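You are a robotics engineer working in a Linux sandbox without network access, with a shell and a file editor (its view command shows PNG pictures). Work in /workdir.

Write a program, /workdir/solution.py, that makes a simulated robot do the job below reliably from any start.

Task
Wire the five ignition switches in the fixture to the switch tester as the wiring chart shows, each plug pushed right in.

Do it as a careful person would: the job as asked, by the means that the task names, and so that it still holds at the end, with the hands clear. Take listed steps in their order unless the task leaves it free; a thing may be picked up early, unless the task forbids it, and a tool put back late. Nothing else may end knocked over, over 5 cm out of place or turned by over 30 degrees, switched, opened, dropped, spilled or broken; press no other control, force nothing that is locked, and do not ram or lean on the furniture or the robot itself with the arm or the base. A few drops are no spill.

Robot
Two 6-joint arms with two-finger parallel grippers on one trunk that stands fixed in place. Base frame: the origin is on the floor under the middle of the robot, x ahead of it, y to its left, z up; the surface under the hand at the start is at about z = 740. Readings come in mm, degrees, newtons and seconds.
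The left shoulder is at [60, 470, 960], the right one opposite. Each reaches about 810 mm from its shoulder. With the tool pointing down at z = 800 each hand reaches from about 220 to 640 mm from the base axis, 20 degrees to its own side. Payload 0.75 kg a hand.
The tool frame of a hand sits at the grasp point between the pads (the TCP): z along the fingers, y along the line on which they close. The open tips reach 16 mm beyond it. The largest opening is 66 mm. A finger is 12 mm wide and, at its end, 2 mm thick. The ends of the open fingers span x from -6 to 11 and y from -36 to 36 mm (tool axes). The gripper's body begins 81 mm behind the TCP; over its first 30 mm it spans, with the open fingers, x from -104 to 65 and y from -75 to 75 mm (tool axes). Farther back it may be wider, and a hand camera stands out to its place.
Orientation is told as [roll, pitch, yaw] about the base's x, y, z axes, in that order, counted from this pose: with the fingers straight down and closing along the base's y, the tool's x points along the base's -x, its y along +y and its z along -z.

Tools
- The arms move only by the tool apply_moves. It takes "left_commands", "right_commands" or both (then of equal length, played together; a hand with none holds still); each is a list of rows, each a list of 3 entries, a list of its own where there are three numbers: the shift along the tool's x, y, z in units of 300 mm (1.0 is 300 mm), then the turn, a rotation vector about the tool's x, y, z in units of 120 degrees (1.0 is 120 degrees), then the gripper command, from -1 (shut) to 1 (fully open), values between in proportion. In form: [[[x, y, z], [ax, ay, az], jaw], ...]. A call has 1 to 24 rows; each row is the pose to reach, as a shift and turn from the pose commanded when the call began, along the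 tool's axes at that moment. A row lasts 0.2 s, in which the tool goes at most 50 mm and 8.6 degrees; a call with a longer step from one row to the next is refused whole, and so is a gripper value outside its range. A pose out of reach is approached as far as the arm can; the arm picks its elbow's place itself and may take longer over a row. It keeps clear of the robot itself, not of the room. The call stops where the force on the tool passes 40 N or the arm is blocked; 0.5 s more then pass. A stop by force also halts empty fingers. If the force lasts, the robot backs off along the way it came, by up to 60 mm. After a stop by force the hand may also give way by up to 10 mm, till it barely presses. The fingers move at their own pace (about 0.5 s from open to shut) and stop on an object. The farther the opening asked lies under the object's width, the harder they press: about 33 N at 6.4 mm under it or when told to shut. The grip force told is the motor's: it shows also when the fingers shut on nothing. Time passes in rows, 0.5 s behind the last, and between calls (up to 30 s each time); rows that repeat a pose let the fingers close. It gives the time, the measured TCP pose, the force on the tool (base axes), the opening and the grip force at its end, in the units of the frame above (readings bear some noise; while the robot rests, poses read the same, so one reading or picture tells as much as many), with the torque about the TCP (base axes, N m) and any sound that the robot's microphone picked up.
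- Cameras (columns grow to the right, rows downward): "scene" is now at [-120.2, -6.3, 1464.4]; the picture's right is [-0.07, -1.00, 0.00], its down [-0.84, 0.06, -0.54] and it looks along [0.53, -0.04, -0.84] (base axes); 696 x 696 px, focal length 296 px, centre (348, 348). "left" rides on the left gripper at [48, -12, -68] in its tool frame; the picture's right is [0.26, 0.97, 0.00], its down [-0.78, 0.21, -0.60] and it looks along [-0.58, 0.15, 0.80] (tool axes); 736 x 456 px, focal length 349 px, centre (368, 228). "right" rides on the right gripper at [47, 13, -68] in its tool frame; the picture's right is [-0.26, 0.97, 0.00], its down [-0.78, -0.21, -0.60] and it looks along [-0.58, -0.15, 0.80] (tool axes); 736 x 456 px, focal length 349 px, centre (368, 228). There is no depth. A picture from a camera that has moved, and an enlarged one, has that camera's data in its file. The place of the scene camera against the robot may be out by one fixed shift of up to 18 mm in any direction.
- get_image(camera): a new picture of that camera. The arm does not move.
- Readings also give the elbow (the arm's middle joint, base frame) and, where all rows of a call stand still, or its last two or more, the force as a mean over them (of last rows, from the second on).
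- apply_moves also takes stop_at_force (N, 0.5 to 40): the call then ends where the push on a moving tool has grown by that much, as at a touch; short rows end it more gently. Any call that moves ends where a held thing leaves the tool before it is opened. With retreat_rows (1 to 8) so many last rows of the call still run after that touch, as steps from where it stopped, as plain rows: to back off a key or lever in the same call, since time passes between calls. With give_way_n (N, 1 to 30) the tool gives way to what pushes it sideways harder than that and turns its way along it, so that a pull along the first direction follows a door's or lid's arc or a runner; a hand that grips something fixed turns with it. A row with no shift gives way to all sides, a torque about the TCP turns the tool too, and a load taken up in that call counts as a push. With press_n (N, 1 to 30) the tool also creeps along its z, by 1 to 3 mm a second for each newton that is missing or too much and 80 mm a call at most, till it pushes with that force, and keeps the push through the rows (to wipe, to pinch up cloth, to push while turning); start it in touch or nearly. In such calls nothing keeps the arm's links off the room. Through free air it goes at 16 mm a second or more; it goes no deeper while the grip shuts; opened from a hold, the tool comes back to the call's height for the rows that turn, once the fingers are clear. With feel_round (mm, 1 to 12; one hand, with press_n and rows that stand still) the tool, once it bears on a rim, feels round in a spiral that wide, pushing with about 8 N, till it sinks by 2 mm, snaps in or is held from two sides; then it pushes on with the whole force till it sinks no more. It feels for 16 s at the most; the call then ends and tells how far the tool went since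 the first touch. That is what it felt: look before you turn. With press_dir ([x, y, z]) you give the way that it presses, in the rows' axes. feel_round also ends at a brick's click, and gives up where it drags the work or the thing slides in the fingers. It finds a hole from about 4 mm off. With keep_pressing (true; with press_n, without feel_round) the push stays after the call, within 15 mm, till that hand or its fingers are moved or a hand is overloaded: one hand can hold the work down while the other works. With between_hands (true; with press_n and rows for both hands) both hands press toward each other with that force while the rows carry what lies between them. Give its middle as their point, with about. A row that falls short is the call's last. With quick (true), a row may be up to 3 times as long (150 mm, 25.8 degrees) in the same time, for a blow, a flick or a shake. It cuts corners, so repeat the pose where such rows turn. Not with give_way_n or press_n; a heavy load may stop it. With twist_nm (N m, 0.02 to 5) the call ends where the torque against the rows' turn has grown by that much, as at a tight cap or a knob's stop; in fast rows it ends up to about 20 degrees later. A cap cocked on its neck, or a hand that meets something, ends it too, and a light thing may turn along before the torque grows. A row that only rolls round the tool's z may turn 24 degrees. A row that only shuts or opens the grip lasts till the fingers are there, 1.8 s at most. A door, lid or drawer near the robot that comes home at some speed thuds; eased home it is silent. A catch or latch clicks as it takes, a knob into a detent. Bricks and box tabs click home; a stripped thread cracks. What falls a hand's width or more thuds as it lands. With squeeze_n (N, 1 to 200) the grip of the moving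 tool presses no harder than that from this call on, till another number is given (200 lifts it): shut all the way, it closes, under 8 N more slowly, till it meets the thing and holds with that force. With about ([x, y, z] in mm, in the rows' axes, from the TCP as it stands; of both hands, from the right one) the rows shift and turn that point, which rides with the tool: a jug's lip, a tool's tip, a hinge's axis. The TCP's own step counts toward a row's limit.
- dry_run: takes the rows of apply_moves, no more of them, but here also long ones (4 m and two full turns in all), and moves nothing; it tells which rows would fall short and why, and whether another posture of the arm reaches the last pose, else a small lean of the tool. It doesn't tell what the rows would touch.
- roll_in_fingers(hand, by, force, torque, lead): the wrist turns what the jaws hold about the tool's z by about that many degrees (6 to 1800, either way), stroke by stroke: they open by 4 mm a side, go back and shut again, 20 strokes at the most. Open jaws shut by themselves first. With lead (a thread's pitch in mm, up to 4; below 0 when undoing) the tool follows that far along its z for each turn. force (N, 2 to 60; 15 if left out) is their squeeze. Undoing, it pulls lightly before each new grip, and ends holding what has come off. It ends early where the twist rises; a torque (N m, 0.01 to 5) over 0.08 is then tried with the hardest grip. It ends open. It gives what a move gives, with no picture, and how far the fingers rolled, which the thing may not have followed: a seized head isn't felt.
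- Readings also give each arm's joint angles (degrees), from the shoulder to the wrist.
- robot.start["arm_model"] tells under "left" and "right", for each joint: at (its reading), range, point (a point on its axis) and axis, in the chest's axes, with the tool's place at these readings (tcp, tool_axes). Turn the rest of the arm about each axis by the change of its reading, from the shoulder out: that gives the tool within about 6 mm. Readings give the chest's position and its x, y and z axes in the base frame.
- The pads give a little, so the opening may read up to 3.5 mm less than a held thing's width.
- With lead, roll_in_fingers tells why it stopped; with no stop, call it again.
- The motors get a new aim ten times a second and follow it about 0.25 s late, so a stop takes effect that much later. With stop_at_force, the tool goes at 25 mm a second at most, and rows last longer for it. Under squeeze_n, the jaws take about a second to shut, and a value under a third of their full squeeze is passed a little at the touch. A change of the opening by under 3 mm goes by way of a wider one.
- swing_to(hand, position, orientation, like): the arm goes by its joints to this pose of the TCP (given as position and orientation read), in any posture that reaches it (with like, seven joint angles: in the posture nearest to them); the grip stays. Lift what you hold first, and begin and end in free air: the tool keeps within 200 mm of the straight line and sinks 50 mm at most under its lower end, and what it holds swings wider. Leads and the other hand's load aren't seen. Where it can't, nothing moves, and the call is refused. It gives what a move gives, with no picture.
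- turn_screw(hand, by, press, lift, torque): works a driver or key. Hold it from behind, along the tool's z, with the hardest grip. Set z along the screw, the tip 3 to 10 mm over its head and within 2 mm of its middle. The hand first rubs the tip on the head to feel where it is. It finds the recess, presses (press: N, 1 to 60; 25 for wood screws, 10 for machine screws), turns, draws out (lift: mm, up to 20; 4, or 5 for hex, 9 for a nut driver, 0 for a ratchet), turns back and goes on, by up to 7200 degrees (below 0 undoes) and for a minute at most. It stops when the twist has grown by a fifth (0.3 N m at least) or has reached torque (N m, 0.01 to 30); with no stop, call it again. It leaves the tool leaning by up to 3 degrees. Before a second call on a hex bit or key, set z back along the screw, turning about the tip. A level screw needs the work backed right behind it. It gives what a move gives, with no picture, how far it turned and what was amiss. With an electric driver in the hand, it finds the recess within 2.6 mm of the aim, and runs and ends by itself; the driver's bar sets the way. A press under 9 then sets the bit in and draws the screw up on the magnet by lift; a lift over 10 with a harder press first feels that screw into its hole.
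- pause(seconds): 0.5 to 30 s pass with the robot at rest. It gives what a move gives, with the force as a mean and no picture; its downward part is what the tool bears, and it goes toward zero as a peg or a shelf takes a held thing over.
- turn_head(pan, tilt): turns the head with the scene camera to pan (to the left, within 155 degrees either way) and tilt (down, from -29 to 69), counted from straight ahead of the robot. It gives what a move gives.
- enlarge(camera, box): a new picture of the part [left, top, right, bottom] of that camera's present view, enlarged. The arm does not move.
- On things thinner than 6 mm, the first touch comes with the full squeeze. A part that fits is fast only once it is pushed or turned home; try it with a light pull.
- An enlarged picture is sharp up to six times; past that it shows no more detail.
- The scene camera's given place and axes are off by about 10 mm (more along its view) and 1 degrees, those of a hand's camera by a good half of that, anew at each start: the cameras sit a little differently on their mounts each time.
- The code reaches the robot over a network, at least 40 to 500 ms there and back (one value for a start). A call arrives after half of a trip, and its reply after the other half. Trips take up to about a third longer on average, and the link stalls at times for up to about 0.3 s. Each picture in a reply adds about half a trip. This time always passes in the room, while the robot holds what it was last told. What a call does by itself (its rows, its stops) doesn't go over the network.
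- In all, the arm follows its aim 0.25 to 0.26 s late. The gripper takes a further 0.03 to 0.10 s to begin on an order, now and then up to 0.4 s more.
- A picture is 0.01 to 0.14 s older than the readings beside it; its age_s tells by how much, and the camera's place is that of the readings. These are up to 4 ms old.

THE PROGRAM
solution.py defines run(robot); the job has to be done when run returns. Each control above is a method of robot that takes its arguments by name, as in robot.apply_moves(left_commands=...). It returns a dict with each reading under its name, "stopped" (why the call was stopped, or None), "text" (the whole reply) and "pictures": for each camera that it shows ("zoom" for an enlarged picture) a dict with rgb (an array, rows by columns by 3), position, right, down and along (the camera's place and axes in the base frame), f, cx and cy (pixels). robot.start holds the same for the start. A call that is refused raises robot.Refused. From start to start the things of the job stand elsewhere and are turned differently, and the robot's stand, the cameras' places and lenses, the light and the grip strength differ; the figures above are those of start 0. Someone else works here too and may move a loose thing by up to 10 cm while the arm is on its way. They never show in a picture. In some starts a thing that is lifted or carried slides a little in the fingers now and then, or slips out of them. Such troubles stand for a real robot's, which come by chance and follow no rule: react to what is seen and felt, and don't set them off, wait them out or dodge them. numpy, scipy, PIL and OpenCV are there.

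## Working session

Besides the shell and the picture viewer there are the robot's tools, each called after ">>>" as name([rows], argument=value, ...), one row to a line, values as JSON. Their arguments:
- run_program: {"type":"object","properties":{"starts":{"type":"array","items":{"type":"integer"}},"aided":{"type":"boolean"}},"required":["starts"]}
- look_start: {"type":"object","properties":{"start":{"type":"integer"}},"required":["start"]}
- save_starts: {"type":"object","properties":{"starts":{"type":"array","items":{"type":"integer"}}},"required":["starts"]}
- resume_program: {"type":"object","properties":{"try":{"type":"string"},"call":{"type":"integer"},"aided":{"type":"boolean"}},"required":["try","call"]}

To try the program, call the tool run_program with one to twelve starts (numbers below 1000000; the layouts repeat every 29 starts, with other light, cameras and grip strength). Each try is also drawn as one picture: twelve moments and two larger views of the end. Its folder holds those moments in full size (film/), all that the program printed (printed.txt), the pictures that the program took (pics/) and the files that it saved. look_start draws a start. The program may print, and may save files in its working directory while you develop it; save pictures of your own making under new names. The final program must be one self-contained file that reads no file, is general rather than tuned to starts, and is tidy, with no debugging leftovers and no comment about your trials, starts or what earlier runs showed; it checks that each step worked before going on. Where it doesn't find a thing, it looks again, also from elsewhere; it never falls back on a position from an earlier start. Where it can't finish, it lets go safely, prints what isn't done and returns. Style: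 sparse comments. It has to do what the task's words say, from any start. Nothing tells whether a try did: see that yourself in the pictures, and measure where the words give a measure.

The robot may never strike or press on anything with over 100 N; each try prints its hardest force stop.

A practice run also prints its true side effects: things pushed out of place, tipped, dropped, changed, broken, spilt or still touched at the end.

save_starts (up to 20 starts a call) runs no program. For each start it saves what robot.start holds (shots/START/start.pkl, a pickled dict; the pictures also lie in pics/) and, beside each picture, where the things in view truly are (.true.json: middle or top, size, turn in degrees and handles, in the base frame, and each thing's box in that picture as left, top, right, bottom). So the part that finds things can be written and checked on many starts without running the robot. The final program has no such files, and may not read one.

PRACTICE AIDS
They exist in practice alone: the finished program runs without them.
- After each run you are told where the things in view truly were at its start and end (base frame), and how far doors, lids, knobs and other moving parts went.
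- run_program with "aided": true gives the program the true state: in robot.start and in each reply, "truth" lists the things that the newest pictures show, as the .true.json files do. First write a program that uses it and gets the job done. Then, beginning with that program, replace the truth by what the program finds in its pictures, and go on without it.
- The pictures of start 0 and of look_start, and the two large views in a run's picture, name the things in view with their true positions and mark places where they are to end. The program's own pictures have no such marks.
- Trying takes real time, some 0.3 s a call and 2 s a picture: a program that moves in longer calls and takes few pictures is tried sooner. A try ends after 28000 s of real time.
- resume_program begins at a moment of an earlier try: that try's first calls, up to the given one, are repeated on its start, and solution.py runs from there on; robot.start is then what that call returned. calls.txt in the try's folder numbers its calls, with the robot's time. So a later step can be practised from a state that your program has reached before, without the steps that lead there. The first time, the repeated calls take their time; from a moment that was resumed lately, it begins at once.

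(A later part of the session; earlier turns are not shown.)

```bash
cd /workdir && cat dev/parts/g_grasp.py
```

```text
# ---------------------------------------------------------------- picking up

# Where a well held plug lies in the tool frame.
WELL_HELD = pose([3.9, 0, 10.9], tool_rotation().T)
ABOUT_TURN = pose(rotation=turn(180 * Z))
LEAD = 490.0


def box_points(low, high, step=12.0):
    return grid(*(np.linspace(a, b, int((b - a) / step) + 2) for a, b in zip(low, high)))


def finger_points(opening, ups):
    return np.array([[x, side * (opening / 2 + thick), 16 - up] for up in ups for side in (-1, 1)
                     for x in (-1.4 - 0.36 * up, 8.3 + 0.2 * up) for thick in (0, 2.5 + 0.43 * min(up, 48))])


HAND = np.concatenate([box_points((-24, -76, -112), (24, 76, -78)), box_points((-104, -25, -150), (-20, 25, -95), 25),
                       box_points((24, -26, -100), (66, 26, -63), 20), box_points((-35, -35, -210), (35, 35, -112), 35)])
FIXTURE = [((0, -135, -60), (90, 135, 35)), ((22, -116, 0), (68, 116, 74))]
TESTER = [((0, -135, -60), (90, 135, 75))]
WIRED = [((-40, -7, -7), (0, 7, 7)), ((-62, -5, -16), (-40, 5, 0))]


def clearance(bench, tool, opening):
    """The least distance from the hand to the boxes and the plugs in them, and from its body to the bench."""
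    points = place(tool, np.r_[HAND, finger_points(opening, range(0, 91, 10))])
    least = points[:len(HAND), 2].min() - TABLE - 6
    for panel, boxes in zip(bench.panels, (FIXTURE, TESTER)):
        local = place(inv(panel.frame), points)
        for low, high in boxes + [box + SOCKETS[index] for index in panel.taken for box in WIRED]:
            beyond = np.maximum(np.subtract(low, local), local - high)
            least = min(least, (norm(beyond.clip(0), axis=1) + beyond.max(1).clip(None, 0)).min())
    return least


def off_square(roll):
    return (roll + 45) % 90 - 45


def attitude(plug):
    """A plug's roll, counted from its nearest flat side, and its pitch."""
    roll, pitch, _ = Rotation.from_matrix(plug[:3, :3]).as_euler("xyz", degrees=True)
    return off_square(roll), pitch


class Grasp:
    """The tool's pose round a lying plug, with the fingertips down on what the plug lies on.

    A backward grasp only serves to move the plug to a better place.
    """

    def __init__(self, plug, backward, yaw, tilt, lean, slanting):
        self.backward, self.leaning = backward, abs(lean) > 10
        plug = plug @ ABOUT_TURN if backward else plug
        roll, pitch = attitude(plug)
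        facing = turn((heading(plug) + yaw) * Z)
        rotation = tool_rotation(heading(plug) + yaw, np.clip(TILT - pitch + tilt, 15, 39), lean)
        self.up, self.back = facing @ turn(lean * X) @ Z, -0.8 * slanting * facing @ X
        self.narrow = 15 + 0.1 * abs(off_square(lean - roll)) + 0.25 * abs(yaw)
        self.wide = self.narrow + 8
        tool = pose(place(plug, -1.5 * X) - rotation @ WELL_HELD[:3, 3], rotation)
        spare = place(tool, finger_points(self.narrow, [0]))[:, 2].min() - (plug[2, 3] - BODY[2])
        self.tool = shifted(tool, -self.up * min(spare, 0) / self.up[2])
        self.hover = self.above(60 if slanting else 42)

    def above(self, height):
        return shifted(self.tool, height * self.up + max(0, height - 14) * self.back)

    def hindrance(self, bench, arm):
        """A cost for coming near the boxes, the robot itself, the bench's ends or the arm's limits."""
        room = min(clearance(bench, self.tool, self.narrow), clearance(bench, self.hover, self.wide) - 6,
                   *(clearance(bench, self.above(height), self.wide) for height in (6, 18, 30)))
        self.room = room  #DEBUG
        if room < -2:
            return np.inf
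        spare = min(arm.room_to_spare(self.tool), arm.room_to_spare(self.hover))
        if spare < 2:
            return np.inf
        x, y, _ = np.r_[place(self.tool, HAND), place(self.hover, HAND)].T
        return (0.5 * max(0, 11 - room) + 3 * max(0, 5 - room) + 0.5 * max(0, 8 - spare)
                + 0.15 * max(0, 190 - x.min()) + 0.05 * max(0, np.abs(y).max() - 480))


def plan_grasp(bench, arm, plug, earlier=None):
    """The plainest grasp that the arm reaches, near an earlier plan and unlike those that failed; or None."""
    roll = attitude(plug)[0]
    queue = []
    for option in itertools.product((0, 1), range(-42, 43, 6), (0, -6, 6, 12), range(-36, 37, 6), (1, 0)):
        backward, yaw, tilt, lean, slanting = option
        cost = (7 * backward + abs(yaw) / 15 + yaw ** 2 / 400 + abs(tilt) / 5 + abs(lean) / 20 + lean ** 2 / 80
                + max(0, abs(off_square(lean - (-roll if backward else roll))) - 24) / 3 + 1.5 * (1 - slanting))
        queue.append((cost, False, option))
    heapq.heapify(queue)
    failed = [tool for tool in bench.failed_grasps if norm((tool - plug)[:3, 3]) < 40]
    while queue[0][0] < 40:
        cost, weighed, option = heapq.heappop(queue)
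        grasp = Grasp(plug, *option)
        if not weighed:
            cost += sum(4 * np.exp(-(angle_between(tool, grasp.tool) / 15) ** 2) for tool in failed)
            cost += max(0, angle_between(earlier.tool, grasp.tool) - 8) / 4 if earlier else 0
            heapq.heappush(queue, (cost + grasp.hindrance(bench, arm) if cost < 40 else np.inf, True, option))
        elif grasp.tool[0, 3] > 340 or arm.reaches(grasp.hover, grasp.tool):
            grasp.hindrance(bench, arm); grasp.info = (round(cost, 1), round(grasp.room), *option)  #DEBUG
            return grasp
    return None


def find_lying(bench, arm, colour, plug, reach):
    """Looks from the hand for a lying plug near where it is expected, and returns its pose."""
    view, tool = arm.look(), arm.tool
    steps = np.arange(-1, 1.01, 1 / 14) * reach
    frames = [inv(tool) @ shifted(plug, up * Z) @ pose(rotation=turn(yaw * Z))
              for yaw in (-24, -12, 0, 12, 24) for up in (-8, 0, 8, 18)]
    score, frame = search_plug(view, colour, frames, grid(steps, steps, [0]) @ tool[:3, :3])
    ray = frame[:3, 3] - view.eye
    level = pose(view.eye + ray * (plug[2, 3] - place(tool, view.eye)[2]) / (tool[2, :3] @ ray), frame[:3, :3])
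    fits = [fit_plug(view, colour, start @ pose(rotation=turn(roll * X)), level, [8, 8, 3, 15, 4, 10])
            for start in (level, frame) for roll in (0, -30, 30)]
    frame, found = max(fits, key=lambda fit: fit[1])
    note(f'  lying {score:.2f} {found:.0f}', place(tool, frame[:3, 3]) - plug[:3, 3], angles(plug[:3, :3].T @ (tool @ frame)[:3, :3]))
    if score < 0.5 or found < 28:
        bench.false_plugs.append((colour, plug))
        raise Trouble(f"the {colour} plug is not where it was")
    return tool @ frame


def find_held(arm, colour, expected):
    """The pose of the plug in the fingers."""
    if arm.gap < 8:
        raise Trouble(f"the {colour} plug is not in the fingers")
    view = arm.look(expected[:3, 3], 90)
    steps = np.arange(-7, 7.1)
    fits = []
    for pitch in (0, -15, 15):
        frames = [expected @ pose(rotation=turn((pitch + more) * Y)) for more in (0, -5, 5)]
        _, frame = search_plug(view, colour, frames, grid(steps, [0], steps))
        square = pose(frame[:3, 3] * [1, 0, 1], WELL_HELD[:3, :3])
        fits.append(fit_plug(view, colour, frame, square, [5, 0.15, 5, 0.5, 6, 0.5]))
    frame, found = max(fits, key=lambda fit: fit[1])
    note(f'  held {found:.0f}', place(inv(WELL_HELD), frame[:3, 3]), angles(WELL_HELD[:3, :3].T @ frame[:3, :3]), 'gap', arm.gap)
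    if found < 22:
        raise Trouble(f"the {colour} plug was not seen in the fingers")
    return frame


def pick(bench, arm, colour, plug, grasp):
    """Picks a plug up. Returns its pose in the tool frame, as far as the grasp tells it."""
    def replan(earlier):
        grasp = plan_grasp(bench, arm, plug, earlier)
        if grasp is None:
            bench.failed_grasps.append(earlier.tool)
            raise Trouble(f"the {arm.side} hand can't get at the {colour} plug")
        if angle_between(grasp.tool, earlier.tool) > 25:
            arm.move(earlier.hover, shifted(earlier.hover, 50 * Z), shifted(grasp.hover, 50 * Z), grasp.hover)
        return grasp

    arm.move(shifted(grasp.hover, 80 * Z + max(0, 290 - plug[0, 3]) * X), grasp.hover, opening=grasp.wide, pace=45)
    seen = find_lying(bench, arm, colour, plug, 35)
    arm.offset = (plug - seen)[:3, 3].clip(-6, 6)
    plug = shifted(seen, arm.offset)
    grasp = replan(grasp)
    arm.move(grasp.above(40), grasp.above(26), opening=grasp.wide, pace=15)
    plug = find_lying(bench, arm, colour, plug, 12)
    grasp = replan(grasp)
    bench.failed_grasps.append(grasp.tool)

    # The fingers narrow above any cable that lies beside the plug, and only then go right down.
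    arm.move(grasp.above(18), grasp.above(12), grasp.above(5), opening=grasp.wide, pace=7)
    note('  grasp', *grasp.info, 'err', (arm.tool - grasp.above(5))[:3, 3] @ plug[:3, :3], arm.force)
    arm.set_opening(grasp.narrow)
    arm.move(grasp.above(-3.5 if grasp.leaning else -1.5), pace=4, free=False)
    note('  down', arm.gap, 'err', (arm.tool - grasp.tool)[:3, 3] @ plug[:3, :3], arm.force)
    arm.set_opening(0)
    if arm.gap < 8:
        raise Trouble(f"the fingers missed the {colour} plug")
    held = pose(place(inv(arm.tool), plug[:3, 3]) * [1, 0, 1], WELL_HELD[:3, :3])
    away = np.clip(300 - plug[0, 3], -max(0, 30 - clearance(bench, grasp.tool, grasp.wide)), 30)
    arm.move(shifted(grasp.tool, 45 * Z + away * X), pace=20)
    return held @ ABOUT_TURN if grasp.backward else held


def put_down(bench, arm, colour, held, side):
    """Lays the held plug on a bare patch in front of a box, pointing outward."""
    panel, sign = bench.panels[side], bench.arm_for(bench.panels[side]).sign
    here = arm.tool @ held
    busy = ndimage.gaussian_filter(bench.clutter(colour), 16)
    spots = grid(np.arange(310, panel.frame[0, 3] - 100, 10), sign * np.arange(40, 400, 10), [LYING + 1.5])
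    outward = sign * (spots[:, 1] - here[1, 3])
    costs = 2500 * on_map(busy, spots) + norm(spots - here[:3, 3], axis=1) + 1.5 * outward.clip(0)
    for end in bench.wired_ends(colour):
        costs += 10 * (norm(spots - end, axis=1) - 0.9 * LEAD).clip(0)
    backward = held[:3, 0] @ WELL_HELD[:3, 0] < 0
    for spot, yaw in itertools.product(spots[np.argsort(costs)][:200], (70, 90, 45)):
        tool = pose(rotation=tool_rotation(yaw * sign + 180 * backward))
        tool = shifted(tool, spot - place(tool, held[:3, 3]))
        tool = shifted(tool, Z * max(0, TABLE + 1 - place(tool, finger_points(13, [0]))[:, 2].min()))
        if min(arm.room_to_spare(shifted(tool, up * Z)) for up in (0, 60)) > 5 and clearance(bench, tool, 30) > 15:
            note('  put down', spot, yaw)
            arm.move(bench.in_the_open(arm.tool, 10), shifted(tool, 50 * Z), shifted(tool, 15 * Z), pace=30)
            arm.move(tool, pace=6, free=False)
            return
```

```bash
cd /workdir && cat dev/parts/f_survey.py dev/parts/e_arm.py
```

```text
# ---------------------------------------------------------------- the workplace

BIAS_SPREAD = np.array([0.8, 0.7, 0.7, 3.5, 3.0, 2.5])


class Bench:
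    """Where the boxes stand and how the scene camera and the arms err, from all that was seen so far."""

    def __init__(self, robot, arms):
        self.robot, self.arms = robot, arms
        self.picture = robot.start["pictures"]["scene"]
        self.tint = bench_tint(self.picture)
        self.correction = np.eye(4)
        self.panels, self.chart, self.leads = [], None, {}
        self.scene_sightings, self.hand_sightings = [], []
        self.false_plugs, self.failed_grasps = [], []

    def look(self, centre, radius):
        whole = View(self.picture, camera_pose(self.picture) @ self.correction, self.tint)
        size = whole.grey.shape[0]
        half = min(size / 2, radius * whole.scale(np.array(centre, float)))
        middle = np.clip(whole.project(centre), half, size - half)
        box = np.r_[middle - half, middle + half].round().astype(int).tolist()
        picture = self.robot.enlarge(camera="scene", box=box)["pictures"]["zoom"]
        return View(picture, camera_pose(picture) @ self.correction, self.tint)

    def find_panels(self, ahead, radius):
        """Finds the fixture, with its light labels, and the tester, with its dark ones."""
        spots, found = [], {}
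        for y in (230, 0, -230):
            view = self.look([ahead, y, SOCKET_Z], radius)
            spots += [spot for spot in view.on_level(find_rings(view), SOCKET_Z)
                      if all(norm(spot - other) > 10 for other in spots)]
        for frame, length in socket_rows(np.array(spots)):
            view, panel = self.look(frame[:3, 3] + 10 * Z, 150), Panel(frame)
            start = shifted(frame, (frame[:3, 3] - view.eye) * (200 / length - 1))
            seen, agree = panel.fit(view, start, start, [30, 30, 30, 1.5, 0.01, 1.5], labels=False)
            if len(agree) > 180:
                panel.learn(view, seen)
                found[panel.light] = panel, (view, view.camera.copy(), view.project(place(seen, SOCKETS)))
        if len(found) == 2:
            self.panels, self.scene_sightings = zip(found[False], found[True])
            self.adjust()
        return len(found) == 2

    def adjust(self):
        """Fits the scene camera's error, the boxes' places and the joints' biases to all sightings."""
        def apply(x):
            self.correction = pose(x[:3], turn(x[3:6]))
            for panel, part in zip(self.panels, x[6:12].reshape(2, 3)):
                panel.origin = pose([*part[:2], SOCKET_Z], turn(part[2] * Z))
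            for arm, bias in zip(self.arms, x[12:].reshape(2, 6)):
                arm.bias = bias.copy()

        def misfit(x):
            apply(x)
            errors = [x[:3] / 14, x[3:6] / 0.8, x[12:] / np.tile(BIAS_SPREAD, 2)]
            for panel, (view, camera, pixels) in zip(self.panels, self.scene_sightings):
                view.camera = camera @ self.correction
                errors.append((view.project(place(panel.origin, SOCKETS)) - pixels).ravel() / 0.7)
            for arm, joints, panel, moved, seen, point, doubt in self.hand_sightings:
                face, frame = arm.forward(joints + arm.bias)[0] @ seen, panel.origin @ moved
                errors += [(place(face, point) - place(frame, point)) / 1.5,
                           np.degrees(face[:3, 1] - frame[:3, 1]) / doubt]
            return np.concatenate(errors)

        start = np.concatenate([self.correction[:3, 3], angles(self.correction[:3, :3])]
                               + [[*panel.origin[:2, 3], heading(panel.origin)] for panel in self.panels]
                               + [arm.bias for arm in self.arms])
        apply(least_squares(misfit, start, method="lm").x)

    def sight(self, arm, panel, view, reach, learn=True):
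        """Finds a face in a hand's view and corrects that arm by it. Returns the face in the tool frame."""
        prior = inv(arm.tool) @ panel.frame
        start = panel.search(view, prior, reach) if reach else prior
        spread = [30, 30, 30, 4, 0.05, 4] if learn else [1.5, 4, 4, 0.2, 0.05, 0.1]
        seen, agree = panel.fit(view, start, prior, spread, place(inv(prior), np.zeros(3)))
        if len(agree) < max(50, 0.55 * panel.in_sight(view, seen)):
            return None
        point = agree.mean(0)
        if learn:
            doubt = 0.3 + 15 / (agree[:, 1].std() + 1)
            self.hand_sightings.append((arm, arm.joints, panel, panel.moved, seen, point, doubt))
            self.adjust()
        arm.locate(place(seen, point), place(panel.frame, point))
        return seen

    def inspect(self, arm, panel):
        """Looks at a face from several sides, which shows how that arm's joints err."""
        found = 0
        for back, aside, height, yaw, tilt in ((125, 0, 125, 0, 32), (110, -40, 115, 35, 15), (115, 70, 85, -25, 42),
                                               (150, 30, 140, 0, 25), (150, -30, 150, 15, 30), (110, 0, 150, 0, 15)):
            goal = panel.frame @ pose([-back, aside * arm.sign, height], tool_rotation(yaw * arm.sign, tilt))
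            if found < 3 and arm.room_to_spare(goal) > 3:
                arm.move(goal, opening=10)
                found += self.sight(arm, panel, arm.look(), 60) is not None
        arm.offset = np.zeros(3)
        arm.park()
        if not found:
            raise Trouble(f"the {arm.side} camera did not find the sockets")

    def survey(self):
        if not any(self.find_panels(*region) for region in ((500, 175), (560, 190), (440, 190), (520, 240))):
            raise Trouble("the fixture and the tester were not found")
        middle = np.mean([panel.frame[:3, 3] for panel in self.panels], 0)
        for aside, radius in ((0, 270), (0, 380), (120, 280), (-120, 280), (0, 320)):
            self.chart = self.chart or read_chart(self.look(middle + [190, aside, 150], radius), *self.panels)
        if not self.chart:
            raise Trouble("the chart could not be read")
        for panel in self.panels:
            self.inspect(self.arm_for(panel), panel)

    def arm_for(self, panel):
        return self.arms[int(panel.frame[1, 3] < np.mean([other.frame[1, 3] for other in self.panels]))]

    def check_sockets(self):
        """Sees which plugs are in their sockets, and how deep. Tells whether both boxes were found."""
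        for side, panel in enumerate(self.panels):
            view = self.look(panel.frame[:3, 3], 150)
            if not panel.follow(view, 0):
                panel.follow(self.look(panel.frame[:3, 3], 260), 120)
                view = self.look(panel.frame[:3, 3], 150)
                if not panel.follow(view, 0):
                    return False
            depths = {sockets[side]: panel.plug_depth(view, sockets[side], colour)
                      for colour, sockets in self.chart.items()}
            panel.taken = {index: short for index, short in depths.items() if short is not None}
        return True

    def open_ends(self, colour):
        """The sides on which a lead is not plugged in yet."""
        return [side for side, panel in enumerate(self.panels) if self.chart[colour][side] not in panel.taken]

    def wired_ends(self, colour):
        return [panel.seat(index)[:3, 3] for panel, index in zip(self.panels, self.chart[colour]) if index in panel.taken]

    def in_the_open(self, tool, up):
        """A pose above the given one, over the free strip between the robot and the boxes."""
        nearest = min(self.panels, key=lambda panel: norm((panel.frame - tool)[:3, 3]))
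        return shifted(tool, [np.clip(tool[0, 3], 300, nearest.frame[0, 3] - 60) - tool[0, 3], 0, up])

    def views_of_bench(self):
        """Yields sets of views of the bench: first from the head, then closer, then from the hands."""
        yield [self.look([380, y, TABLE], 330) for y in (250, -250)]
        yield [self.look([380, y, TABLE], 220) for y in (380, 0, -380)]
        views = []
        for arm in self.arms:
            arm.offset = np.zeros(3)
            for y in (340, 130):
                arm.move(pose([310, y * arm.sign, 950], tool_rotation(0, -22)), opening=OPEN)
                views.append(arm.look())
                views[-1].camera, views[-1].gap = arm.tool @ arm.mount, None
            arm.park()
        yield views

    def candidates(self, views):
        """Maps the leads on the bench. Returns what looks like a lying plug, as (score, colour, pose)."""
        bare, behind = np.ones(CELLS.shape[:2], bool), np.zeros(CELLS.shape[:2])
        for panel, other in itertools.permutations(self.panels):
            local = place(inv(panel.frame), CELLS)
            bare &= (local[..., 0] < -2) | (np.abs(local[..., 1]) > 138 + 0.5 * local[..., 0])
            behind += ramp(local[..., 0], 25, 70) * (norm(local, axis=2) < norm(CELLS - other.frame[:3, 3], axis=2))
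        maps = {colour: [sample(view.likeness(colour), view.project(CELLS)) * view.sees(CELLS) * bare for view in views]
                for colour in COLOURS}
        self.leads = {colour: np.max(maps[colour], 0) for colour in COLOURS}
        parts, _ = ndimage.label(ndimage.maximum_filter(np.max(list(self.leads.values()), 0) > 0.4, 15))
        lengths = [0] + [max(side.stop - side.start for side in box) for box in ndimage.find_objects(parts)]
        without_cable = (CELL * np.array(lengths) < 130)[parts]
        doubt = 0.15 * without_cable + 0.35 * behind + ~bare
        found = []
        for colour in filter(self.open_ends, COLOURS):
            for view, like in zip(views, maps[colour]):
                for score, plug in plugs_on_bench(view, colour, like):
                    misled = sum(name == colour and norm((plug - other)[:3, 3]) < 20 for name, other in self.false_plugs)
                    found.append((score - on_map(doubt, plug[None, :3, 3])[0] - 0.12 * misled, colour, plug))
        return found

    def likeliest(self, candidates, colour, least):
        """The poses of a lead's lying plugs, as far as they score high enough."""
        ends, plugs = self.wired_ends(colour), []
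        for score, name, plug in sorted(candidates, key=lambda candidate: -candidate[0]):
            if name == colour and score > least and len(ends) < 2 and all(25 < norm(plug[:3, 3] - end) < 620 for end in ends):
                ends.append(plug[:3, 3])
                plugs.append(plug)
                if score < 0.85: note(f'  weak {colour} {score:.2f}', plug[:3, 3])
        return plugs

    def find_plugs(self):
        """For each colour, the poses of its lying plugs. Looks again, and from elsewhere, while any is missing."""
        candidates = []
        for views in self.views_of_bench():
            candidates += self.candidates(views)
            plugs = {colour: self.likeliest(candidates, colour, 0.7) for colour in COLOURS}
            if all(len(plugs[colour]) == len(self.open_ends(colour)) for colour in COLOURS):
                return plugs
            note('  missing', {colour: len(self.open_ends(colour)) - len(plugs[colour]) for colour in COLOURS})
        return {colour: self.likeliest(candidates, colour, 0.5) for colour in COLOURS}

    def clutter(self, colour):
        """A map over CELLS of all leads but one."""
        return np.max([like for other, like in self.leads.items() if other != colour], 0)


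def on_map(values, points):
    cells = (points[..., :2] - CELLS[0, 0, :2]) / CELL
    return ndimage.map_coordinates(values, [cells[..., 0], cells[..., 1]], order=1)


# ---------------------------------------------------------------- arms

JOINTS = [0, 1, 3, 4, 5, 6]
# A joint moves only once its command is this many degrees past the middle of its dead band.
FRICTION = np.array([0.28, 0.78, 0.3, 0.2, 0.2, 0.28])
SAG = np.array([0.0, -0.3, 0.0, 0.0, 0.0, 0.0])
STIFFNESS = np.array([1.5, 6.5, 5.5, 0.7, 1.3, 0.3])  # N m for each degree
OPEN = 66.0
TILT = 27.0


def tool_rotation(yaw=0.0, tilt=TILT, lean=0.0):
    """Fingers down, tilted toward the heading yaw, and leant about that heading."""
    return turn(yaw * Z) @ turn(lean * X) @ turn(-tilt * Y) @ DOWN


class Arm:
    """One arm. Its poses are true ones: the readings plus a bias for each joint and a local offset."""

    def __init__(self, robot, side):
        self.robot, self.side = robot, side
        self.sign = 1 if side == "left" else -1
        start, model = robot.start, robot.start["arm_model"][side]
        chest = pose(start["chest position"], Rotation.from_matrix(np.array(start["chest axes"]).T).as_matrix())
        self.zero, self.range = np.array(model["at"])[JOINTS], np.array(model["range"])[JOINTS]
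        self.axes = unit(np.array(model["axis"])[JOINTS]) @ chest[:3, :3].T
        self.pivots = place(chest, np.array(model["point"])[JOINTS])
        self.rest = chest @ pose(model["tcp"], Rotation.from_matrix(np.array(model["tool_axes"]).T).as_matrix())
        self.bias, self.offset = np.zeros(6), np.zeros(3)
        self.opening = OPEN
        self.sounds, self.parked = [], False
        self.best_aim = np.array([0.0, 0.5])  # aside and up from where a socket is seen
        self.take_readings(start)
        self.aim = self.joints.copy()
        picture = start["pictures"][side]
        self.mount = inv(self.reading) @ camera_pose(picture)
        self.tint = bench_tint(picture)

    def forward(self, joints):
        """The tool's pose, and the Jacobian (mm and degrees for each degree)."""
        frame, axes, pivots = np.eye(4), [], []
        for axis, pivot, angle in zip(self.axes, self.pivots, joints - self.zero):
            axes.append(frame[:3, :3] @ axis)
            pivots.append(place(frame, pivot))
            rotation = turn(axis * angle)
            frame = frame @ pose(pivot - rotation @ pivot, rotation)
        frame = frame @ self.rest
        return frame, np.r_[np.radians(np.cross(axes, frame[:3, 3] - np.array(pivots))).T, np.array(axes).T]

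    def inverse(self, goal, joints):
        """Joint angles near the given ones for a pose; None where there are none."""
        weight = np.array([1, 1, 1, 3.0, 3, 3])
        for _ in range(40):
            frame, jacobian = self.forward(joints)
            error = np.r_[goal[:3, 3] - frame[:3, 3], angles(goal[:3, :3] @ frame[:3, :3].T)] * weight
            if norm(error) < 0.01:
                return joints
            jacobian = jacobian * weight[:, None]
            step = np.linalg.solve(jacobian.T @ jacobian + 1e-3 * np.eye(6), jacobian.T @ error)
            joints = joints + step * min(1.0, 20 / np.abs(step).max())
        return None

    def solve(self, goal):
        """Joint angles for a true pose, with the elbow up and the wrist bent down; None if out of reach."""
        goal = shifted(goal, -self.offset)
        reach = goal[:3, 3] - 200 * goal[:3, 2] - self.pivots[1]
        waist = -self.sign * np.degrees(np.arctan2(reach[1], reach[0]))
        seed = np.array([waist, 30, 90, 0, 60, 0.0])
        seed[5] = -angles(self.forward(seed)[0][:3, :3].T @ goal[:3, :3]) @ self.rest[:3, :3].T @ -self.axes[5]
        joints = self.inverse(goal, seed)
        if joints is None:
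            return None
        joints = (joints - self.bias + 140) % 360 - 140
        return joints if joints[4] > 0 else None

    def room_to_spare(self, goal):
        """Degrees between a pose and a joint limit, a straight wrist or elbow, or a roll that would wind up a lead."""
        joints = self.solve(goal)
        if joints is None:
            return -99.0
        return min(*(joints - self.range[:, 0]), *(self.range[:, 1] - joints), joints[2] - 20, joints[4] - 14, joints[5] + 100)

    @property
    def tool(self):
        return shifted(self.forward(self.joints + self.bias)[0], self.offset)

    def locate(self, seen, known):
        """Takes note that a point seen in the tool frame lies at a known place."""
        self.offset = self.offset + known - place(self.tool, seen)

    def take_readings(self, reply):
        side = self.side
        rotation = Rotation.from_euler("xyz", reply[side + "_orientation"], degrees=True).as_matrix() @ DOWN
        self.reading = pose(reply[side + "_position"], rotation)
        rounded = np.array(reply[side + "_joint angles"])[JOINTS]
        exact = self.inverse(self.reading, rounded)
        self.joints = rounded if exact is None else exact
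        self.gap = reply[side + "_finger_gap"]
        self.force = np.array(reply[side + "_contact_force"])
        self.sounds += [line for line in reply["text"].splitlines() if line.startswith("heard")]

    def heard(self, sound):
        return any(sound in line for line in self.sounds)

    def rows(self, aims):
        back = inv(self.forward(self.aim)[0])
        steps = [back @ self.forward(aim)[0] for aim in aims]
        jaw = float(np.clip(2 * self.opening / OPEN - 1, -1, 1))
        return {self.side + "_commands": [[(step[:3, 3] / 300).tolist(), (angles(step[:3, :3]) / 120).tolist(), jaw]
                                          for step in steps]}

    def reaches(self, *goals):
        """Asks whether poses, given with a little to spare, are within reach and clear of the robot itself."""
        aims = [self.solve(shifted(goal, [-9, 0, -10])) for goal in goals]
        if any(aim is None for aim in aims):
            return False
        text = self.robot.dry_run(**self.rows(aims))["text"]
        if 'short' in text: note('  dry', text[:130])
        return "fall short" not in text

    def play(self, aims, opening=None):
        """Commands a series of joint aims. Opening is in mm; 0 grips."""
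        self.opening = self.opening if opening is None else opening
        self.parked = False
        aims = np.clip(aims, self.range[:, 0] + 1, self.range[:, 1] - 1)
        frames = [self.forward(aim)[0] for aim in [self.aim, *aims]]
        steps = [inv(a) @ b for a, b in zip(frames, frames[1:])]
        counts = [int(max(norm(step[:3, 3]) / 47, norm(angles(step[:3, :3])) / 8.2)) + 1 for step in steps]
        aims = [a + (b - a) * (k + 1) / count for a, b, count in zip([self.aim, *aims], aims, counts)
                for k in range(count)]
        for first in range(0, len(aims), 24):
            part = aims[first:first + 24]
            try:
                reply = self.robot.apply_moves(**self.rows(part))
            except self.robot.Refused as refusal:
                raise Trouble(f"a move of the {self.side} arm was refused: {refusal}")
            self.take_readings(reply)
            self.aim = part[-1]
            if reply["stopped"] or "out of reach" in reply["text"]:
                self.aim = self.joints.copy()
                raise Trouble(f"the {self.side} arm was stopped: {reply['stopped'] or 'out of reach'}")

    def path(self, start, goal, pace):
        """Joint angles that take the TCP straight from one set of them to another."""
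        first, last = self.forward(start)[0], self.forward(goal)[0]
        count = int(np.ceil(max(norm(last[:3, 3] - first[:3, 3]) / pace, 0.01,
                                angle_between(first, last) / 7.5, abs(goal[5] - start[5]) / 9)))
        path = []
        for part in np.arange(1, count + 1) / count:
            blend = start + part * (goal - start)
            wanted = pose(first[:3, 3] + part * (last[:3, 3] - first[:3, 3]), self.forward(blend)[0][:3, :3])
            joints = self.inverse(wanted, blend)
            path.append(blend if joints is None or np.abs(joints - blend).max() > 25 else joints)
        return path

    def move(self, *goals, opening=None, pace=35.0, hold=1, free=True):
        """Goes through poses, leading each joint by what its friction will hold back.

        Where the move ends in free air, the joints' lag also shows how the command has drifted.
        """
        path = [self.joints]
        for goal in goals:
            joints = self.solve(goal)
            if joints is None:
                raise Trouble(f"the {self.side} arm can't reach that far")
            path += self.path(path[-1], joints, pace)
        at, lead, aims = self.joints, self.aim - self.joints - SAG, []
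        for joints in path[1:]:
            goes = np.abs(joints - at) > 0.07
            lead = np.where(goes, np.sign(joints - at) * FRICTION, lead)
            at = np.where(goes, joints, at)
            aims.append(joints + SAG + lead)
        self.play(aims + aims[-1:] * hold, opening)
        if free:
            lag = self.aim - self.joints - SAG
            slid = np.ptp(path, axis=0) > 0.4
            self.aim = self.aim + 0.5 * (np.where(slid, lead, lag.clip(-FRICTION, FRICTION)) - lag)

    def press(self, goal, force):
        """Bears with a force on what is at a pose, by winding each soft joint up for its share."""
        joints = self.solve(goal)
        if joints is None:
            raise Trouble(f"the {self.side} arm can't reach that far")
        jacobian = self.forward(joints)[1]
        lead = np.sign(np.linalg.solve(jacobian, np.r_[force, 0, 0, 0])) * FRICTION
        aim = joints + SAG + lead + np.degrees(force @ jacobian[:3]) / 1000 / STIFFNESS
        self.play([self.aim + part * (aim - self.aim) for part in (0.33, 0.67, 1, 1)])

    def relax(self):
        """Takes the push off whatever the hand bears on."""
        aim = self.joints + SAG + 0.5 * (self.aim - self.joints - SAG).clip(-FRICTION, FRICTION)
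        self.play([(self.aim + aim) / 2, aim, aim])

    def set_opening(self, opening):
        self.play([self.aim] * 3, opening)

    def look(self, around=None, half_height=0):
        """A picture from the hand; enlarged round a point of the tool frame if one is given."""
        if around is None:
            picture = self.robot.get_image(camera=self.side)["pictures"][self.side]
        else:
            whole = self.robot.start["pictures"][self.side]
            size = np.array(whole["rgb"].shape[1::-1])
            local = place(inv(self.mount), around)
            half = size / size[1] * half_height
            middle = np.clip([whole["cx"], whole["cy"]] + whole["f"] * local[:2] / local[2], half, size - half)
            box = np.r_[middle - half, middle + half].round().astype(int).tolist()
            picture = self.robot.enlarge(camera=self.side, box=box)["pictures"]["zoom"]
        return View(picture, self.mount, self.tint, self.gap)

    def calibrate(self):
        """Finds how the camera sits on its mount from where the open fingers show, and parks the arm."""
        fingers = find_fingers(View(self.robot.start["pictures"][self.side], self.mount, self.tint), OPEN)
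        for x, y in ((300, 150), (300, 300), (360, 220)):
            if fingers is None:
                self.move(pose([x, y * self.sign, 900], tool_rotation(0, -10)), opening=OPEN)
                fingers = find_fingers(self.look(), OPEN)
        if fingers is None:
            raise Trouble(f"the {self.side} camera does not show the fingers")
        self.mount = inv(fingers) @ self.mount
        self.park()

    def park(self):
        self.move(pose([325, 430 * self.sign, 1000], tool_rotation(0, 10)), pace=45, hold=0)
        self.parked = True
```

```bash
cd /workdir && grep -n "" runs/019_start37/log.txt | sed -n 1,200p | cut -c1-200 | awk 'NR>=95 && NR<=175'; ls runs/019_start37; cat dev/ov.py | head -40
```

```text
95:[62]   sight True [-38.5   2.7  68.4] -> [-38.3   2.9  68. ]
96:[63]   held 47 [-3.  -0.1  0.5] [-0.4  2.  -0.6] gap 11.5
97:[64]   sight True [-20.5   2.8  -1.8] -> [-20.8   3.   -1.8]
98:[64]   aim [-16.1  -0.7  -1.3] 0.08840902582814743 0.41280267642539475
99:[64]   aim [-14.4   0.6  -0.9] 0.08840902582814743 0.41280267642539475
100:[64]   aim [-12.8   0.4  -0.5] 0.08840902582814743 0.41280267642539475
101:[64]   aim [-11.1   0.1   0.6] 0.08840902582814743 0.41280267642539475
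102:[64]   enter [-8.3 -0.1  0.1] [-10.4   9.9   5.8]
103:[64]   push 5 [-7.1 -0.   0.5] [-7.5  3.7  4.4] []
104:[64]   push 9 [-6.2 -0.2  0.4] [-13.9   5.9   3. ] []
105:[64]   push 13 [-1.9 -0.6  0.5] [-14.1   5.8   2.1] ['heard: snap']
106:[64]   more 17 [-1.6 -1.1  0.3] [-24.6  10.    6.3] ['heard: snap']
107:[65]   face 506 355 [0.4 0.1 0. ] -0.1
108:[65]   depth red 0.99 82 [-0.2  0.1 -0. ] [-3.7 -4.2 -0.8]
109:[65]   depth yellow 1.00 80 [-0.2  0.1 -0. ] [-0.1 -1.6 -0.1]
110:[65]   depth blue 0.97 76 [-0.4  0.1  0. ] [-0.6 -1.6 -2. ]
111:[66]   face 664 448 [ 0.5  0.2 -0. ] -0.2
112:[66]   depth red 0.99 72 [-0.5 -0.   0. ] [-1.9 -0.4 -0.3]
113:[66]   depth yellow 1.00 70 [-1.  -0.4  0.3] [-6.7 -0.8 -0.5]
114:[66] PRESS [('yellow', 1)]
115:[67]   sight True [-36.2  -0.8  68. ] -> [-36.3  -0.4  68.1]
116:[68]   sight True [-1.5 -2.2 21. ] -> [-1.5 -2.  20.9]
117:[69]   held 52 [ 0.1 -0.1 -0.5] [ 0.1 -1.5  0.5] gap 11.9
118:[69]   push 5 [-0.8  0.2 -0.1] [-10.6  -5.6   1.9] []
119:[69]   push 9 [-0.5  0.1 -0.2] [-14.3  -7.1   2.3] []
120:[69]   push 13 [-0.2  0.1 -0.2] [-20.8  -7.8   4.9] []
121:[69]   push 17 [ 0.  -0.  -0.2] [-23.3  -6.    5.9] []
122:[69]   more 20 [ 0.1 -0.1 -0.2] [-24.3  -4.6   6. ] []
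123:[70]   face 487 355 [0.4 0.1 0. ] -0.1
124:[70]   depth red 0.99 81 [-0.5  0.1 -0. ] [-3.4 -2.6 -0.2]
125:[70]   depth yellow 1.00 80 [-0.1  0.1 -0. ] [ 0.1 -1.7 -0.1]
126:[70]   depth blue 0.96 78 [-0.4  0.   0. ] [-0.8 -1.5 -2. ]
127:[71]   face 664 448 [ 0.5  0.2 -0. ] -0.2
128:[71]   depth red 1.00 72 [-0.5 -0.   0. ] [-1.8 -0.2 -0.4]
129:[71]   depth yellow 1.00 72 [-0.2  0.1  0. ] [-1.  -0.6  0.4]
130:[73]   weak blue 0.79 [ 381.1 -112.5  746.4]
131:[73] blue 1 [ 381.1 -112.5  746.4] -84
132:[74]   lying 0.84 33 [-2.8 -1.5 -1.8] [-20.5   3.3  -0.3]
133:[75]   lying 0.89 42 [-0.   2.   2.6] [-2.7 -4.9 -1.4]
134:[75]   grasp 0.0 21 0 0 0 0 1 err [1.4 2.5 4.6] [-3.9 -6.5  6.2]
135:[75]   down 18.1 err [0.  3.4 5.2] [4.9 1.8 6.8]
136:[76]   held 27 [ 2.  -0.2 -3.7] [-0.2  1.7 -0.6] gap 12.2
137:   !! call 210 t 362.4 None ['heard: pop, pop, pop']
138:[77]   sight False [-46.   13.   71.8] -> [-46.   13.   71.8]
139:[78]   sight False [-59.   21.7  89.6] -> [-59.   21.7  89.6]
140:[79]   sight False [-46.7 -18.7  59.4] -> [-46.7 -18.7  59.4]
141:[79]   because the sockets were not seen from the hand
142:[79]   put down [ 390.  -300.   747.9] 70
143:[79] TROUBLE the sockets were not seen from the hand
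144:[80]   face 489 355 [0.4 0.1 0. ] -0.1
145:[80]   depth blue 0.95 76 [-0.5  0.  -0. ] [-1.   1.6  0.7]
146:[81]   face 58 448 [ 0.8  0.8 -0. ] 0.7
147:[82]   face 629 448 [-37.6 -32.7   0. ] 18.7
148:[83]   face 664 448 [-37.6 -32.7   0. ] 18.7
149:[83]   depth red 0.55 83 [-4.1 -0.4  0. ] [-0.3  1.7  3.8]
150:[83] PRESS [('red', 1)]
151:[84]   sight True [-37.   -2.6  68.7] -> [-37.   -3.1  68.7]
152:[85]   sight True [-6.2 -0.7 21.8] -> [-6.3 -0.5 21.8]
153:[86]   held 52 [ 0.5 -0.2  1. ] [ 0.2 -1.4  0.3] gap 11.8
154:[86]   push 5 [-3.8  0.1  0.1] [-9.9 -6.4  3.9] []
155:[86]   push 9 [-2.7  0.1  0.3] [-10.4  -5.5   4.1] []
156:[86]   push 13 [-1.  -0.1  0.1] [-12.5  -5.6   2.5] []
157:[86]   push 17 [-0.1 -0.2 -0.1] [-20.  -10.5   4.3] []
158:[86]   more 20 [ 1.2  0.2 -0.1] [-22.2 -10.    4.8] []
159:[87]   face 620 355 [0.4 0.1 0. ] -0.1
160:[87]   depth blue 0.96 76 [-0.5  0.   0. ] [-1.2  1.3  0.7]
161:[88]   face 736 448 [-36.8 -31.9   0. ] 18.3
162:[88]   depth red 0.97 77 [-0.4  0.1 -0. ] [-12.1   0.8   0.4]
163:[90]   weak blue 0.70 [ 383.8 -305.2  746.4]
164:[90] blue 1 [ 383.8 -305.2  746.4] 124
165:[91]   lying 0.75 40 [ 3.7 -5.1 -5.7] [ -4.4 -14.   -0.3]
166:[92]   lying 0.64 20 [-11.6  10.3   1.6] [ 0.2 -2.5 17.9]
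167:[92]   because the blue plug is not where it was
168:[92] TROUBLE the blue plug is not where it was
169:[93]   face 618 355 [0.4 0.1 0. ] -0.1
170:[93]   depth blue 0.96 77 [-0.4  0.  -0. ] [-1.   1.3  0.7]
171:[94]   face 736 448 [-36.8 -31.9   0. ] 18.3
172:[94]   depth red 0.97 77 [-0.6  0.1 -0. ] [-12.1   1.5   0.5]
173:[96]   weak yellow 0.81 [ 431.  -203.2  746.4]
174:[96]   missing {'red': 0, 'yellow': 0, 'green': 0, 'blue': 1, 'white': 0}
175:[99]   missing {'red': 0, 'yellow': 0, 'green': 0, 'blue': 1, 'white': 0}
calls.txt
film
film.png
log.pkl
log.txt
pics
printed.txt
solution.py
from show import *
run=sys.argv[1]; D,L,pics=load(run)
n=lambda i:int(pics[i].split('/')[-1].split('_')[0])
ims=[]
for a in sys.argv[4:]:
    i=int(a.rstrip('r')); o=[] if a.endswith('r') else overlays(run,n(i),n(i))
    if not o:
        im=cv2.imread(pics[i]); o=[np.ascontiguousarray(im[::-1,::-1]) if im.shape[0]==456 else im]
    cv2.putText(o[0],f'[{i}]',(4,44),0,0.7,(0,255,255),2); ims+=o
sheet(ims,'/workdir/view/a.png',int(sys.argv[2]),int(sys.argv[3]))
```

```bash
cd /workdir && python3 dev/ov.py 019_start37 3 640 72r 73r 74r 75r 76r 77r 78r 82r 90r
```

```text
(no output)
```

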